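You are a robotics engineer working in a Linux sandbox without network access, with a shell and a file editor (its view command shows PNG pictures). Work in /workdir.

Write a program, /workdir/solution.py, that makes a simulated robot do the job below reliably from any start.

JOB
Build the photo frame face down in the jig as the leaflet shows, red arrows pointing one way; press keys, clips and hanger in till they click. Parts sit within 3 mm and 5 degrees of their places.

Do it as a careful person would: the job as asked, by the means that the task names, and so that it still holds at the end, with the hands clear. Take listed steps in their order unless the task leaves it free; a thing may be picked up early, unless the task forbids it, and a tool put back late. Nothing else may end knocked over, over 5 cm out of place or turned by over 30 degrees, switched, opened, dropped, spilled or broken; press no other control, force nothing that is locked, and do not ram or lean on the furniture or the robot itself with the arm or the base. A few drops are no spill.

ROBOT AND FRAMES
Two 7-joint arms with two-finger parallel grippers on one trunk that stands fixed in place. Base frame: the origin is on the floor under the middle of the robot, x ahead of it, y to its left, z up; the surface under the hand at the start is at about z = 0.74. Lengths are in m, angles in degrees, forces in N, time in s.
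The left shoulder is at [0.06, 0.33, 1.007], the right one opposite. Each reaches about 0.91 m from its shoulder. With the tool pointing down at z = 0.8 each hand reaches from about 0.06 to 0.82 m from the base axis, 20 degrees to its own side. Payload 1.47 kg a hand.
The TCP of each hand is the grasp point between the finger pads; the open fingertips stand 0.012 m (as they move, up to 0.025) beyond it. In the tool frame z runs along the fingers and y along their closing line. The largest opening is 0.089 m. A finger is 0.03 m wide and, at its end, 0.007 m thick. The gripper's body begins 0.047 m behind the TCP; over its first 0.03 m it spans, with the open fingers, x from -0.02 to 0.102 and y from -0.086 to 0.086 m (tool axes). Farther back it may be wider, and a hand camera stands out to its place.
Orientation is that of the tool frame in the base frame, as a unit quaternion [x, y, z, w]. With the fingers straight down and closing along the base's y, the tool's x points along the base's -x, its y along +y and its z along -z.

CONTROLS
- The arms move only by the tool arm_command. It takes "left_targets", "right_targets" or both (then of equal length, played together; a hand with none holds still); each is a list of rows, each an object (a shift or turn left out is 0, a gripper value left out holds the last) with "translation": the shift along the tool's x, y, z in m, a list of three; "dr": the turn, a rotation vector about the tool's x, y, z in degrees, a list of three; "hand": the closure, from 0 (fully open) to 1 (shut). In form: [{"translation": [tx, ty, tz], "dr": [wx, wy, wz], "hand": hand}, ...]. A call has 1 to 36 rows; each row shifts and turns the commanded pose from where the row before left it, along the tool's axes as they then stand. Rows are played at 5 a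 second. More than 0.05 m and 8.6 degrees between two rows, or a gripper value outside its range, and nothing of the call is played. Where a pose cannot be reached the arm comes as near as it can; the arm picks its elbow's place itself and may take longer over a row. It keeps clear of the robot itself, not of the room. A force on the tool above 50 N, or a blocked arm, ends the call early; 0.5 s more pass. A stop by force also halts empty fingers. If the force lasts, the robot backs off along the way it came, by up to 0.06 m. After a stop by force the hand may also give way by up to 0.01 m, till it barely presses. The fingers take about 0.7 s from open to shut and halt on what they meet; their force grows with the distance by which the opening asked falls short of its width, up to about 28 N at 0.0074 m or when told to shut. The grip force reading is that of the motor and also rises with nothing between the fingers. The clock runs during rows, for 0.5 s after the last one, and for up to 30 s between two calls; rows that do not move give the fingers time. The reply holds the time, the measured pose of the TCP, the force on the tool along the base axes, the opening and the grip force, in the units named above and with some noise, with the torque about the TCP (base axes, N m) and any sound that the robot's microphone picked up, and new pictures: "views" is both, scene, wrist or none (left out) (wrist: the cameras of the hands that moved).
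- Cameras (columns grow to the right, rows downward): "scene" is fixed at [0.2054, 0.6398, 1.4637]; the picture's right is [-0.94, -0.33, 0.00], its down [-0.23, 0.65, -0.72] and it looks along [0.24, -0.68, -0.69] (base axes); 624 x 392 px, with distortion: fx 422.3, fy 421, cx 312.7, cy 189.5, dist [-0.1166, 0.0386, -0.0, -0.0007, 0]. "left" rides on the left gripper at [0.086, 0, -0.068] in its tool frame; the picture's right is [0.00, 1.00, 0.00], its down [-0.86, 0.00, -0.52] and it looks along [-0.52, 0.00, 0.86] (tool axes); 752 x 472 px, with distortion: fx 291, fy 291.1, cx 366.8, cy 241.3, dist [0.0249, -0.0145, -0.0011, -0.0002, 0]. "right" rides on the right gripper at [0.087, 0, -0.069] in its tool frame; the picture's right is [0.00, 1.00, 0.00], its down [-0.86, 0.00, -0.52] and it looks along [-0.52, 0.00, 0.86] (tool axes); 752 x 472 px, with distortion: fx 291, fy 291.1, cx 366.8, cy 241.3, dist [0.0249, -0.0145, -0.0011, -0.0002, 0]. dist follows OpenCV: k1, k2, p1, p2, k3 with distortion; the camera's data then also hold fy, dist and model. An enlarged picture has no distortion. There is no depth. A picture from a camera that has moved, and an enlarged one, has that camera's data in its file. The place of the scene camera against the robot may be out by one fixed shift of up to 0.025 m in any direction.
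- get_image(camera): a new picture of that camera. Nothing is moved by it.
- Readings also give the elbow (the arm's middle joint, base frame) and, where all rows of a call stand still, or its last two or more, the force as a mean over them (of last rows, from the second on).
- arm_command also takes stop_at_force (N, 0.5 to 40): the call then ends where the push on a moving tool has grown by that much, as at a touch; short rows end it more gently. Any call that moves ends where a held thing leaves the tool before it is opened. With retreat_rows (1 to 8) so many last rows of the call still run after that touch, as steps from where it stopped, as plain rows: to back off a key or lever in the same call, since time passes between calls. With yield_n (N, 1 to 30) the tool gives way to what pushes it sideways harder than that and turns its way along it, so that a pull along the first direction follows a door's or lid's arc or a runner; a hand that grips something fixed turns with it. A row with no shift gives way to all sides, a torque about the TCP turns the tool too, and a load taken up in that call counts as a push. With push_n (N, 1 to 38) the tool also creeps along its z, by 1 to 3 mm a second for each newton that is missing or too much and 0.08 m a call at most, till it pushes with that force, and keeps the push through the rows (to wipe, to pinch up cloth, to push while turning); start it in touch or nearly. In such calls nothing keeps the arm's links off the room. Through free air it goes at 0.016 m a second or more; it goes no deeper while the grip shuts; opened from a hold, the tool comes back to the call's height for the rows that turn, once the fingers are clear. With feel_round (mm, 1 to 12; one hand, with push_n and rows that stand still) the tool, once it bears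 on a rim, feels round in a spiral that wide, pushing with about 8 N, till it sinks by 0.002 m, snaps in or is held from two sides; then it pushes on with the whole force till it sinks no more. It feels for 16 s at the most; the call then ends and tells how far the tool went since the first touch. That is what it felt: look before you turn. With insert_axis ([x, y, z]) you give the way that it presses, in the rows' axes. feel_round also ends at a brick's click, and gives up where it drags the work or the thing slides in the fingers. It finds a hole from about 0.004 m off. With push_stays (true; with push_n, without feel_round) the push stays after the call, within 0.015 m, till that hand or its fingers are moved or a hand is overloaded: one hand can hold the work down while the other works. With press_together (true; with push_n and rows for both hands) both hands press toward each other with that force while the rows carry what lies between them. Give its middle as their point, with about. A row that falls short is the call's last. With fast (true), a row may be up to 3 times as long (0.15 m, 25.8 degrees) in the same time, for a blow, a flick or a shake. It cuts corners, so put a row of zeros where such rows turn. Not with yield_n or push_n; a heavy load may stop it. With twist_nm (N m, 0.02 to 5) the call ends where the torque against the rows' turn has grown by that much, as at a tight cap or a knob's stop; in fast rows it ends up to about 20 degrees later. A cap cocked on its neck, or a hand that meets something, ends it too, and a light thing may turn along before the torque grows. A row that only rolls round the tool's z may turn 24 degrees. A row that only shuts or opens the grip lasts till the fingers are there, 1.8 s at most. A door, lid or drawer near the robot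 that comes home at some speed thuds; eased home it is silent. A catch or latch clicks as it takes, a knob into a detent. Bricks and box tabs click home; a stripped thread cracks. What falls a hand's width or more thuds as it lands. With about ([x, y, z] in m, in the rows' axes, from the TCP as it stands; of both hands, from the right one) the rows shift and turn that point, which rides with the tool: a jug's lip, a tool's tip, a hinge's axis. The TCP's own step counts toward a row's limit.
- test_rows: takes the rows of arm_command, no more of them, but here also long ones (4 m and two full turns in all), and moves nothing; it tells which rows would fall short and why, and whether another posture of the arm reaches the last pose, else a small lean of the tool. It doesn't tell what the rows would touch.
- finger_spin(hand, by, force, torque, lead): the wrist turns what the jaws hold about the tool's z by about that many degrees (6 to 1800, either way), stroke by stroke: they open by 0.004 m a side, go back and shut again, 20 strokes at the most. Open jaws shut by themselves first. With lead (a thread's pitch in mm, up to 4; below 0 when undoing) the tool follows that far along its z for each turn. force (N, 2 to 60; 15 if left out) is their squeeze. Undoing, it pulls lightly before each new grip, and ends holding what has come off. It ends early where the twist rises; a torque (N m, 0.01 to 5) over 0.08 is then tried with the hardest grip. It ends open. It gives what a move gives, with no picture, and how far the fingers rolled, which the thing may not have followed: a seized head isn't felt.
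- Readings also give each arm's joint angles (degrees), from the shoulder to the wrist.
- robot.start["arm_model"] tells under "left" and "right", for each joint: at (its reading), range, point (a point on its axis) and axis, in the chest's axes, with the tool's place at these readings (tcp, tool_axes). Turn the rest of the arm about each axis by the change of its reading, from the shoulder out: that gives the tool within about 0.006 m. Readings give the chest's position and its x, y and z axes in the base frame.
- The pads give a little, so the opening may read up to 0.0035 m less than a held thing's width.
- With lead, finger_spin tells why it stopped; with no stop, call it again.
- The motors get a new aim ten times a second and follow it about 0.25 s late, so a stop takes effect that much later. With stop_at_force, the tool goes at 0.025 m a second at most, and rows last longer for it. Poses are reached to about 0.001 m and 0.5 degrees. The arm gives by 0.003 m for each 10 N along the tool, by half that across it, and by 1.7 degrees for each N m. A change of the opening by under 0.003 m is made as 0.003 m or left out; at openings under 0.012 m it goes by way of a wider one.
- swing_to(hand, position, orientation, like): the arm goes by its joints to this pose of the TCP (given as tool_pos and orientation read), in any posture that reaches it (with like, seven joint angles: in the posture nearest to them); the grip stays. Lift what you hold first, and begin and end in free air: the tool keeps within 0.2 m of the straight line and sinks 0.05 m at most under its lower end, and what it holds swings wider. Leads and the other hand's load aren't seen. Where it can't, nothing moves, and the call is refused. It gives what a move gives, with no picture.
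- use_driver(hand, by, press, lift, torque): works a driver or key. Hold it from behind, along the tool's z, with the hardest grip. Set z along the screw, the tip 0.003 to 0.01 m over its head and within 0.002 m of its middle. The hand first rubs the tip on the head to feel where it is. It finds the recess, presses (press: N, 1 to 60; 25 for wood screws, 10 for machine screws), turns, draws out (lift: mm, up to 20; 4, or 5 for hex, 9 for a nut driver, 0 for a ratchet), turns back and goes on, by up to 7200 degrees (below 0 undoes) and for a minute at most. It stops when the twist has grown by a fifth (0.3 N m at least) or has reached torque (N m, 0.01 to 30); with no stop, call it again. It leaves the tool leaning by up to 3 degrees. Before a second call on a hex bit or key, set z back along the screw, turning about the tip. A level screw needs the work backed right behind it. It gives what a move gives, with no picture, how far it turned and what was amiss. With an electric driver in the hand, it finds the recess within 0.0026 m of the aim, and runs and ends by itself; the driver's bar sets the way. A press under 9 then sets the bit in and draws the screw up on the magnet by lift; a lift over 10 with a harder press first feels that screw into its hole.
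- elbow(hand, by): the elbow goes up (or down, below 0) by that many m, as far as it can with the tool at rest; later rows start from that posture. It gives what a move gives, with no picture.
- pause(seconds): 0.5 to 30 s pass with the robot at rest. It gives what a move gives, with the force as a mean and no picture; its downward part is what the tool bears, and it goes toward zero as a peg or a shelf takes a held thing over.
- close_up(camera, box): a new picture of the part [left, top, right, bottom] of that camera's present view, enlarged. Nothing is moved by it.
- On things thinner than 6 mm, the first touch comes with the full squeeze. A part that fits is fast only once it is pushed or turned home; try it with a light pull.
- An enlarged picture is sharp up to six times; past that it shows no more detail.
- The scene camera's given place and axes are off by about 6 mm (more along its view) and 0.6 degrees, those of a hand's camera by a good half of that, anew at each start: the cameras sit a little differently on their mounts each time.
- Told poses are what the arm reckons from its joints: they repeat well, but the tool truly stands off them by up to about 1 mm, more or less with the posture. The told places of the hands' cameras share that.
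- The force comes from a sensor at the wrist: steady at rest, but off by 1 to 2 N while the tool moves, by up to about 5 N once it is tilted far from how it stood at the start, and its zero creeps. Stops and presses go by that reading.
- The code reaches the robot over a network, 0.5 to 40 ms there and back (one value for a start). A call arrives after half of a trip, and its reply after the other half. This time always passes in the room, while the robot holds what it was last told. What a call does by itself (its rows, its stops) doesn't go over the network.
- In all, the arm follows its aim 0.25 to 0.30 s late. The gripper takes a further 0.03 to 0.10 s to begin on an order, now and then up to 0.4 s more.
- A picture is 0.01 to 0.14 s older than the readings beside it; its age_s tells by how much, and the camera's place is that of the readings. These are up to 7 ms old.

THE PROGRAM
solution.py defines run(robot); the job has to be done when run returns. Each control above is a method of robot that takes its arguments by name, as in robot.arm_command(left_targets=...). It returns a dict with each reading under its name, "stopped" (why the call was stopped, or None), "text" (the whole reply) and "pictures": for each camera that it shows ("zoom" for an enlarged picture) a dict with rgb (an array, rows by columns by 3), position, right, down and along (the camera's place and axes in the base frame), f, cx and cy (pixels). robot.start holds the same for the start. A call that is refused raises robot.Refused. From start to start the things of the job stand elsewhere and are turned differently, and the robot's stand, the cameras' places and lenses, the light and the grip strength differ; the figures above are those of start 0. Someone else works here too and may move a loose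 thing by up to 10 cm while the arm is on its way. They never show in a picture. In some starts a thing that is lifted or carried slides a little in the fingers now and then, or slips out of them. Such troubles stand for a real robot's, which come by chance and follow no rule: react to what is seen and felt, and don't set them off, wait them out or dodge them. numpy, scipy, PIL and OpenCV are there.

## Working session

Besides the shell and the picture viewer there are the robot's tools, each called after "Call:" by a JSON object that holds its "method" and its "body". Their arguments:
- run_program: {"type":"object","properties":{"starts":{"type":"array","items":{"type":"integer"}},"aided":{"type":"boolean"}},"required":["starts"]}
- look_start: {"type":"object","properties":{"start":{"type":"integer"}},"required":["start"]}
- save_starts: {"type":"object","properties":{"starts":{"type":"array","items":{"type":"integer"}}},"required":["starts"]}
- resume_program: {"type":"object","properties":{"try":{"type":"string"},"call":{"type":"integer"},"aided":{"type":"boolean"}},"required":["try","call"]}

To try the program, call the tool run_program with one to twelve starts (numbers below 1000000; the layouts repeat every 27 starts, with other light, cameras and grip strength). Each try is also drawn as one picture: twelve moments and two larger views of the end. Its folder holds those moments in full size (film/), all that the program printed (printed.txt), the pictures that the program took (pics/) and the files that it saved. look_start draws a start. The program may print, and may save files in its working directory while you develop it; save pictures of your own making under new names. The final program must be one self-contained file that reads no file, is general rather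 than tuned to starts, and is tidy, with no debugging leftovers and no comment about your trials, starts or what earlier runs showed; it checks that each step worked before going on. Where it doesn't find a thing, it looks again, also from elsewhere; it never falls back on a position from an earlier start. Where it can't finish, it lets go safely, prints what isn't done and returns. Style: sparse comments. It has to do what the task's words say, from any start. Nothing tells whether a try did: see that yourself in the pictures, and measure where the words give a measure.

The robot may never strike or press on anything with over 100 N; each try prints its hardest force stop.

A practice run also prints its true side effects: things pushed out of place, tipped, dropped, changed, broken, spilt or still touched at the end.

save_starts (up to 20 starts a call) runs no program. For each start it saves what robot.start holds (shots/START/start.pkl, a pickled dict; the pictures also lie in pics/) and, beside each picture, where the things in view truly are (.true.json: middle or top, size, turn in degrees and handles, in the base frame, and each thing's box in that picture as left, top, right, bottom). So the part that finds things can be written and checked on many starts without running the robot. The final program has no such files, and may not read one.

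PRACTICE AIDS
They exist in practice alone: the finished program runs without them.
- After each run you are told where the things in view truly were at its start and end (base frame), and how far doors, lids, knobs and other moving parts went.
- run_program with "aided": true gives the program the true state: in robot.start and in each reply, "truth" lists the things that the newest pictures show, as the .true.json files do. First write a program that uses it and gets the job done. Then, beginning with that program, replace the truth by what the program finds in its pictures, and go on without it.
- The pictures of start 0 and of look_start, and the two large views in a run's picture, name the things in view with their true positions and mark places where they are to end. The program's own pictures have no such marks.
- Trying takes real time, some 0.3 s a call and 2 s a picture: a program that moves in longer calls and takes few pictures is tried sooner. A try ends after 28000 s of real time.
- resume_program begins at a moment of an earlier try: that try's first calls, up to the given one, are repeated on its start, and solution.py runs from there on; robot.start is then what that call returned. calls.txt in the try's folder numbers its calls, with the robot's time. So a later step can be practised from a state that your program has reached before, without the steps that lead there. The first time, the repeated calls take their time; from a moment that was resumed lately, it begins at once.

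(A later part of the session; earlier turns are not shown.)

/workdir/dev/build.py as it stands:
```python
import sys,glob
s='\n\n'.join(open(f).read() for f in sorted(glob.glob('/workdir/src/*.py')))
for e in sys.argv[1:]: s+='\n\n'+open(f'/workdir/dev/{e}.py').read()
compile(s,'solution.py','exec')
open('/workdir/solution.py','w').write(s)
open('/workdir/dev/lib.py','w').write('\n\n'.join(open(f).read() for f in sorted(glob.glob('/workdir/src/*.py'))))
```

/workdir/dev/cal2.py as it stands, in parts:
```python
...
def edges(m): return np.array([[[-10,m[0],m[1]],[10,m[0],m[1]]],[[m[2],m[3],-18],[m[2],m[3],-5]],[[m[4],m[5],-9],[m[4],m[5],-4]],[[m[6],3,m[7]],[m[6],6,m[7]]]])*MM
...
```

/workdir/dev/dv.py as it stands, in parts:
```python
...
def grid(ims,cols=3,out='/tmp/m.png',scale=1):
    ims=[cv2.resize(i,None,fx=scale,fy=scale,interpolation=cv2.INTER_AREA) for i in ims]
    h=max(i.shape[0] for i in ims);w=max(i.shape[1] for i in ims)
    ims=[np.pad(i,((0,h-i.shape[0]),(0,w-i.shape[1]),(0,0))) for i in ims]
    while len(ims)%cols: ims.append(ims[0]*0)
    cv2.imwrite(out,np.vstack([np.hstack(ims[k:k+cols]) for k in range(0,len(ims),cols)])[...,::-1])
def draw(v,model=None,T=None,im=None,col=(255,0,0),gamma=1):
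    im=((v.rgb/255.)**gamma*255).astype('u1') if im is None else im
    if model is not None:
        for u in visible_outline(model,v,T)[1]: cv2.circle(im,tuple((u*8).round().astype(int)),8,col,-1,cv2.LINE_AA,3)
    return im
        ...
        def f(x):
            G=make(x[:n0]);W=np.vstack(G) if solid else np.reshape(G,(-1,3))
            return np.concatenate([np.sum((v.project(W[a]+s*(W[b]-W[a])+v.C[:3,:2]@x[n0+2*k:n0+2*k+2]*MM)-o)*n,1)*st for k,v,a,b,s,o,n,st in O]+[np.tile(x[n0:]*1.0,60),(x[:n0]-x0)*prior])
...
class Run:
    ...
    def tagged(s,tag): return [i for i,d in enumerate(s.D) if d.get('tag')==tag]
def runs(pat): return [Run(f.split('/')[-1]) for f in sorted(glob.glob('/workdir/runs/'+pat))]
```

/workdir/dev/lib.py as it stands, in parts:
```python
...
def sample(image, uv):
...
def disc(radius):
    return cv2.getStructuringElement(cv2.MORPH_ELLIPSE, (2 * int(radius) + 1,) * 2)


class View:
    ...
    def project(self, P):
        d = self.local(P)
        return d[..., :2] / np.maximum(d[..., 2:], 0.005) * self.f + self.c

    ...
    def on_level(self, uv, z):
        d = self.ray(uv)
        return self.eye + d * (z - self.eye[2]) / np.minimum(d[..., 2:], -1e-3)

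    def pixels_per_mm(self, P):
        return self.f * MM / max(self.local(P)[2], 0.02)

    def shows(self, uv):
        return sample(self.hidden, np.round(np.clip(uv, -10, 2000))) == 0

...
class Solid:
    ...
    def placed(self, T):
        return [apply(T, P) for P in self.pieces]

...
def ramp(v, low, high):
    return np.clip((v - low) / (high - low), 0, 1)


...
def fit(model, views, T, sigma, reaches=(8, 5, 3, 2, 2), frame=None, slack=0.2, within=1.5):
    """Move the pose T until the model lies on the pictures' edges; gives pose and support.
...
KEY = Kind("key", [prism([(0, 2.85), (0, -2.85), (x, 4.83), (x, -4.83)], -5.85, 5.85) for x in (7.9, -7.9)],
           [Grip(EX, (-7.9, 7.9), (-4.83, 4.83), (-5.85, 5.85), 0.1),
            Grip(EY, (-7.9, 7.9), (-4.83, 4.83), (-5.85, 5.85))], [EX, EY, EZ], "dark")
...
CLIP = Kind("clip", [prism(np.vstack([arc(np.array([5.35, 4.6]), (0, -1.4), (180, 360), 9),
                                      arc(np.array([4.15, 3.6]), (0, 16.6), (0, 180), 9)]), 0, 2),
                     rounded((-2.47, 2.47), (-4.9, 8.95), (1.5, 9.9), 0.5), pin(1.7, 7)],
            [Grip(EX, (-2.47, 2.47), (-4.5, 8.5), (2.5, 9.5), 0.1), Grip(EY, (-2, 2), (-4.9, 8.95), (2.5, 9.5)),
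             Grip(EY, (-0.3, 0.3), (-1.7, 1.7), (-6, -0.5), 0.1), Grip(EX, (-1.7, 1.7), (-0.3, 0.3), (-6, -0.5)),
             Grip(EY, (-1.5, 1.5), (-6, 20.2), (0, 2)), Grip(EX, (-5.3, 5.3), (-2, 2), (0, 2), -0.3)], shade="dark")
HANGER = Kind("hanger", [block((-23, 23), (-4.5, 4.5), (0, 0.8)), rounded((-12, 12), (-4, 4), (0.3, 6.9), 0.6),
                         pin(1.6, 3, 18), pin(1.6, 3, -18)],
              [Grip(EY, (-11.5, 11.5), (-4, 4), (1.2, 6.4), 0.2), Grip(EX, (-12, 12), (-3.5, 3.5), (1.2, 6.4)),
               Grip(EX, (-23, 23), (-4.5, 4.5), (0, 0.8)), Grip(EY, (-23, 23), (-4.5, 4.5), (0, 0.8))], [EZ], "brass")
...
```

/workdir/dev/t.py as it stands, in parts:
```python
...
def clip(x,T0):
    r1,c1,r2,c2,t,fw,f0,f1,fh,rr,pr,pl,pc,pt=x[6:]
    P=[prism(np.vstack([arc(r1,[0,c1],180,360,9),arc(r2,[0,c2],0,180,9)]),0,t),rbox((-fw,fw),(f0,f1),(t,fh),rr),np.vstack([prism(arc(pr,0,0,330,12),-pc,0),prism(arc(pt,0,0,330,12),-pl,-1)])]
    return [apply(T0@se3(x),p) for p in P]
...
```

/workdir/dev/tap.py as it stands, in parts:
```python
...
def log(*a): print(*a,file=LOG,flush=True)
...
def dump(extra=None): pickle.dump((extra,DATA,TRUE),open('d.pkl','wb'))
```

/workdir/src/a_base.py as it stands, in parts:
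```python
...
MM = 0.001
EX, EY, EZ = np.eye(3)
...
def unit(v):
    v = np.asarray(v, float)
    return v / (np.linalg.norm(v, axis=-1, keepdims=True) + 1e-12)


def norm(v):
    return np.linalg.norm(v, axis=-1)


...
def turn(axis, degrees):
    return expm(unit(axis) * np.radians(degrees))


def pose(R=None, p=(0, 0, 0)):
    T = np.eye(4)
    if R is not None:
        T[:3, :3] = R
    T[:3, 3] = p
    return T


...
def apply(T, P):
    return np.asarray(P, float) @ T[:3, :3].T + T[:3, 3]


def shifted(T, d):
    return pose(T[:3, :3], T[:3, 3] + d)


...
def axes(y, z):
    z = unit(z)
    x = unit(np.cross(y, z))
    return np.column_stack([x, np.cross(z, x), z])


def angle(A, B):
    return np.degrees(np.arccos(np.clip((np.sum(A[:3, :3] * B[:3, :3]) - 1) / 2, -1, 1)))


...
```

View /tmp/m.png

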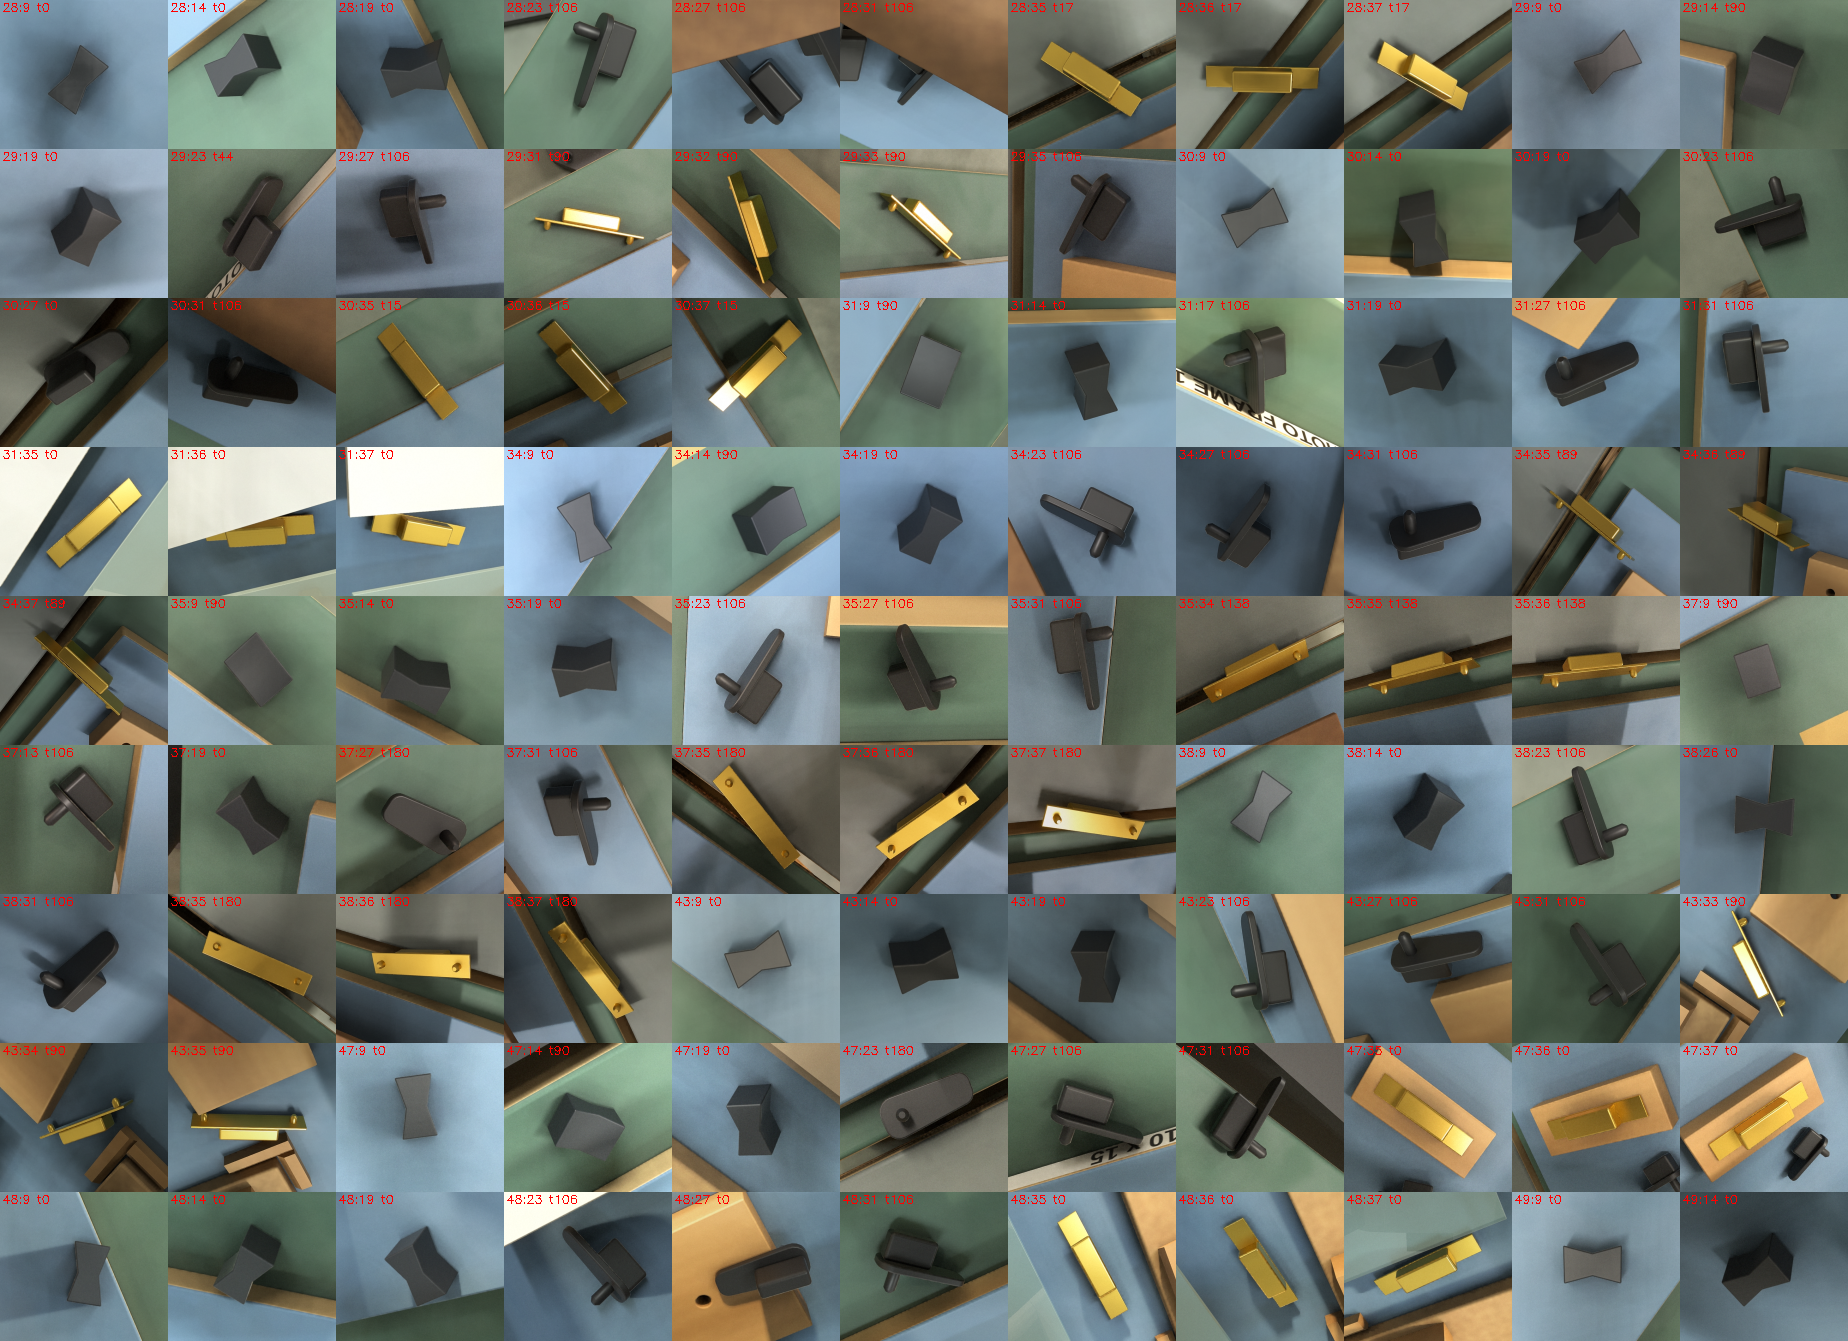

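```bash
cd /workdir && cat > src/f_find.py <<'E'
# ---------------------------------------------------------------- finding things in pictures

def warmth(rgb):
    r, _, b = np.moveaxis(rgb + 4, -1, 0)
    return ramp((r - b) / (r + b), 0.02, 0.1)


def dullness(rgb):
    """Low on the dark, colourless plastic of keys and clips."""
    return np.log(np.ptp(rgb, axis=-1) + 0.3 * rgb.max(-1) + 4)


def yellowness(rgb):
    r, g, b = np.moveaxis(rgb, -1, 0)
    return (np.minimum(r, g) - b - 0.6 * np.abs(r - 1.15 * g)) / (g + 25)


def edge_field(image, scale):
    """Strength (0 to 1) times the doubled-angle direction of the picture's edges."""
    image = np.atleast_3d(image)
    gx, gy = [np.atleast_3d(cv2.Sobel(image, cv2.CV_32F, i, 1 - i)) / 4 for i in (1, 0)]
    field = np.dstack([np.sum(gx * gx - gy * gy, 2), np.sum(2 * gx * gy, 2)])
    return field / (norm(field) + scale ** 2)[..., None]


def colour_edges(rgb):
    return edge_field(rgb, 0.05 * norm(rgb) + 5)


def shrunk(image, times, blur=0.7):
    return cv2.GaussianBlur(cv2.resize(image, None, fx=1 / times, fy=1 / times, interpolation=cv2.INTER_AREA), (0, 0), blur)


def flat_search(view, z, outlines, yaws, colour=None, count=4, cell=0.002):
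    """Likeliest poses at the height z of a flat shape: outlines (mm), the first of them filled."""
    corners = np.array(list(itertools.product(*[(0, n) for n in view.rgb.shape[1::-1]])))
    middle = view.on_level(np.array(view.rgb.shape[1::-1]) / 2, z)[:2]
    seen = np.clip(view.on_level(corners, z)[:, :2], middle - 0.42, middle + 0.42)
    radius = int(norm(outlines[0]).max() * MM / cell) + 4
    low = seen.min(0) - radius * cell
    size = 2 * (np.ptp(seen, axis=0) / cell + 2 * radius).astype(int)
    X, Y = np.meshgrid(*[low[i] + (np.arange(size[i]) - 0.5) * cell / 2 for i in (0, 1)])
    uv = view.project(np.dstack([X, Y, np.full_like(X, z)]))
    rgb = sample(view.smooth, uv)
    region = 0.1 * (colour(rgb) - 0.7) if colour else np.zeros(X.shape)
    scene = shrunk((np.dstack([colour_edges(rgb), region]) * view.shows(uv)[..., None]).astype(np.float32), 2)
    best, best_yaw = -np.inf, 0
    for yaw in yaws:
        shape = np.zeros((4 * radius + 2,) * 2, np.float32)
        for i, outline in enumerate(outlines):
            corners = np.asarray(outline) @ turn(EZ, yaw)[:2, :2].T * 2 * MM / cell + 2 * radius + 0.5
            cv2.fillPoly(shape, [np.round(corners * 8).astype(np.int32)], float(i == 0), shift=3)
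        shape = cv2.GaussianBlur(shape, (0, 0), 0.7)
        pattern = shrunk(np.dstack([edge_field(shape, 0.3), shape]), 2)
        score = cv2.matchTemplate(scene, pattern, cv2.TM_CCORR) / np.sum(pattern[..., :2] ** 2)
        best, best_yaw = np.maximum(best, score), np.where(score > best, yaw, best_yaw)
    found = []
    for _ in range(count):
        row, column = np.unravel_index(best.argmax(), best.shape)
        place = low + (np.array([column, row]) + radius) * cell
        found.append((pose(turn(EZ, best_yaw[row, column]), [*place, z]), float(best[row, column])))
        cv2.circle(best, (int(column), int(row)), int(0.016 / cell), -1, -1)
    return found


def spots(view, z, shade):
    """Small patches that stand out as a dark or a brass part would: (score, pixel) of each."""
    scale = 1 / view.pixels_per_mm(view.on_level(np.array(view.rgb.shape[1::-1]) / 2, z))
    rgb = cv2.resize(view.smooth, None, fx=scale, fy=scale, interpolation=cv2.INTER_AREA)
    sign, length = (-dullness(rgb), 41) if shade == "dark" else (2 * np.maximum(yellowness(rgb), 0.1), 65)
    sign = cv2.morphologyEx(cv2.medianBlur(sign, 3), cv2.MORPH_OPEN, disc(2 if shade == "dark" else 1))
    ground = cv2.morphologyEx(sign, cv2.MORPH_OPEN, disc(11))
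    for a in np.radians(np.arange(0, 180, 15)):
        line, end = np.zeros((length, length), np.uint8), np.round(np.array([np.cos(a), np.sin(a)]) * (length // 2))
        cv2.line(line, *[tuple((length // 2 + s * end).astype(int).tolist()) for s in (1, -1)], 1)
        ground = np.maximum(ground, cv2.morphologyEx(sign, cv2.MORPH_OPEN, line | line[::-1, ::-1]))
    score = cv2.GaussianBlur(np.minimum(sign - ground, 0.6), (0, 0), 3.5 if shade == "dark" else 5)
    found = []
    for row, column in np.argwhere((score == cv2.dilate(score, disc(9))) & (score > 0.07)):
        uv = (np.array([column, row]) + 0.5) / scale - 0.5
        patch = rgb[max(row - 3, 0):row + 4, max(column - 3, 0):column + 4]
        if shade == "dark":
            likeness = np.mean(ramp(-np.ptp(patch, axis=2) / (patch.max(2) + 40), -0.24, -0.12) * ramp(-patch.max(2), -190, -140))
        else:
            likeness = ramp(np.percentile(yellowness(patch), 70), 0.2, 0.45)
        if view.shows(uv):
            found.append((float(score[row, column] * likeness), uv))
    return found


def attitudes(kind, resting):
    """Rotations to try: those in which the part rests on a level top, or all of them."""
    if resting:
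        downs = {KEY: [-EZ, EX, EY], CLIP: [-EZ, EZ, (0.96, 0.08, 0.28), (-0.96, 0.08, 0.28)], HANGER: [-EZ, EZ, EY]}[kind]
    else:
        k = np.arange(90) + 0.5
        downs = np.array([turn(EZ, 137.5 * i) @ [np.sqrt(1 - z * z), 0, z] for i, z in zip(k, 1 - k / 45)])
        downs = downs[{KEY: (downs[:, 0] > -0.1) & (downs[:, 1] > -0.1), CLIP: np.abs(downs[:, 1]) < 0.9,
                       HANGER: (downs[:, 1] > -0.1) & (np.abs(downs[:, 0]) < 0.6)}[kind]]
    return [turn(EZ, yaw) @ axes(np.cross(down, (0.6, 0.7, 0.2)), -unit(down)).T
            for down in downs for yaw in range(0, 360, 8 if kind is HANGER else 15)]


class Sighting:
    """Several close views of one place, in which a small part's pose is searched."""
    HALF, PER_MM, FINE = 24, 1.5, 5

    def __init__(self, views, P, shade):
        self.views, self.P = views, P
        self.radius = int((17 if shade == "dark" else 26) * self.PER_MM)
        steps = np.arange(-10, 10.1, 0.8) * MM
        self.offsets = np.stack(np.meshgrid(steps, steps, steps), -1).reshape(-1, 3)
        self.scenes, self.cells, self.scales = [], [], []
        n = 2 * (self.radius + self.HALF) + 1
        line = (np.arange(n * self.FINE) + 0.5) / self.FINE - n / 2
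        for view in views:
            scale, centre = self.PER_MM / view.pixels_per_mm(P), view.project(P)
            uv = centre + np.dstack(np.meshgrid(line, line)) / scale
            rgb = sample(view.smooth, uv)
            if shade == "dark":
                region = ramp(-np.ptp(rgb, axis=2) / (rgb.max(2) + 30), -0.19, -0.1) * ramp(-rgb.max(2), -190, -140)
            else:
                region = np.maximum(ramp(yellowness(rgb), 0.15, 0.35), 0.7 * ramp(rgb[..., :2].min(2), 235, 250))
            scene = np.dstack([3 * colour_edges(rgb), 0.25 * (region - 0.6)]) * view.shows(uv)[..., None]
            cell = np.clip(np.round((view.project(P + self.offsets) - centre) * scale), -self.HALF, self.HALF) + self.HALF
            self.scenes.append(shrunk(scene.astype(np.float32), self.FINE))
            self.cells.append((cell @ [1, 2 * self.HALF + 1]).astype(int))
            self.scales.append(scale)

    def match(self, kind, R):
        T, total = pose(R, self.P - R @ kind.middle), 0
        for view, scene, cells, scale in zip(self.views, self.scenes, self.cells, self.scales):
            shape, centre = np.zeros((4 * self.radius + 2,) * 2, np.float32), view.project(self.P)
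            for P in kind.solid.placed(T):
                uv = (view.project(P) - centre) * 2 * scale + 2 * self.radius + 0.5
                cv2.fillConvexPoly(shape, cv2.convexHull(np.round(uv * 8).astype(np.int32)), 1, shift=3)
            shape = shrunk(shape, 2, 0.3)
            total = total + cv2.matchTemplate(scene, np.dstack([edge_field(shape, 0.5), shape]), cv2.TM_CCORR).ravel()[cells]
        return total.max(), shifted(T, self.offsets[total.argmax()])

    def best(self, kind, resting):
        matches = sorted((self.match(kind, R) for R in attitudes(kind, resting)), key=lambda m: -m[0])
        tried, best = [], (None, 0)
        for _, T in matches:
            if any(angle(T @ twin, other) < 20 for twin in kind.twins for other in tried):
                continue
            tried.append(T)
            per_mm = self.views[0].pixels_per_mm(self.P)
            reaches = [max(2, r * per_mm) for r in (1.8, 1.3, 0.9, 0.6, 0.35, 0.2)]
            best = max(best, fit(kind.model, self.views, T, (3, 3, 3, 15, 15, 15), reaches, within=0.15 * per_mm), key=lambda f: f[1])
            if best[1] > 0.92 or len(tried) == (5 if resting else 10):
                break
        return best
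E
python3 dev/build.py; cd dev; cat > p1.py <<'E'
from dv import *
import time,sys
from multiprocessing import Pool
cv2.setNumThreads(1)
K={'bow tie key':KEY,'back clip':CLIP,'toothed brass hanger':HANGER}
def do(r):
    out=[]
    for P,I in itertools.groupby(r.tagged('part'),lambda i:tuple(r.D[i]['P'])):
        I=list(I);t=r.D[I[0]]['truth'];k=K[t['name']];V=[r.view(i) for i in I];t0=time.time()
        P=np.array(P)+np.random.RandomState(I[0]).randn(3)*[.002,.002,.003]
        s=Sighting(V,P,k.shade);T,sc=s.best(k,True);s0=sc
        if sc<.8: T,sc=max((T,sc),s.best(k,False),key=lambda f:f[1])
        dt=time.time()-t0
        o=s.best({KEY:CLIP,CLIP:KEY}[k],True)[1] if k is not HANGER else 0
        e=(apply(T,k.middle)-t['centre'])*1000;tilt=np.degrees(np.arccos(T[2,2]))
        if k is KEY: tilt=min(tilt,180-tilt)
        out.append((r.name[-2:],I[0],k.name,round(s0,2),round(sc,2),round(o,2),e,round(tilt),t['tilt'],round(dt,1),T,[draw(v,k.model,T,gamma=.7) for v in V] if sc<.85 else None))
    return out
if __name__=='__main__':
    O=sum(Pool(2).map(do,runs('015*')),[]);pickle.dump([o[:11] for o in O],open('/tmp/p1.pkl','wb'))
    for k in('key','clip','hanger'):
        o=[x for x in O if x[2]==k];print(k,len(o),np.percentile([x[4] for x in o],[10,50,90]),'other',max(x[5] for x in o),'err',np.median([x[6] for x in o],0),np.median([abs(x[6]) for x in o],0),'t',np.median([x[9] for x in o]),max(x[9] for x in o))
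    B=sorted([x for x in O if x[4]<.78 or norm(x[6])>2.5 or abs(x[7]-x[8])>4],key=lambda x:x[4])
    for x in B: print(*x[:10])
    grid([im for x in B if x[11] for im in (x[11]*3)[:3]][:36],6,scale=.4)
E
export OMP_NUM_THREADS=1 OPENBLAS_NUM_THREADS=1; time python3 p1.py
```

```text
key 48 [0.85 0.94 0.98] other 0.71 err [-0.04  0.01  0.26] [0.21 0.23 0.31] t 0.7 5.5
clip 48 [0.85 0.91 0.95] other 0.69 err [ 0.38 -0.03 -0.94] [0.55 0.33 0.96] t 1.0 13.4
hanger 12 [0.8  0.88 0.9 ] other 0 err [ 0.16 -0.01 -0.51] [0.16 0.37 0.51] t 1.5 12.6
38 15 key 0.31 0.31 0.14 [ 0.11 -0.32  1.49] 3 0 5.2
35 18 key 0.62 0.62 0.23 [-0.1   0.23  1.3 ] 0 0 5.5
49 9 key 0.64 0.64 0.24 [-0.28 -0.05  0.55] 0 0 5.2
35 29 clip 0.86 0.86 0.42 [ 0.97 -0.01  0.99] 175 180 0.7
37 35 hanger 0.88 0.88 0 [-0.05 -0.09 -0.61] 173 180 1.5
38 35 hanger 0.89 0.89 0 [-0.09 -0.59 -0.36] 173 180 1.5
29 25 clip 0.96 0.96 0.44 [ 1.55 -5.91 -9.44] 6 106 0.9
real	2m21.715s
user	4m20.995s
sys	0m0.821s
```

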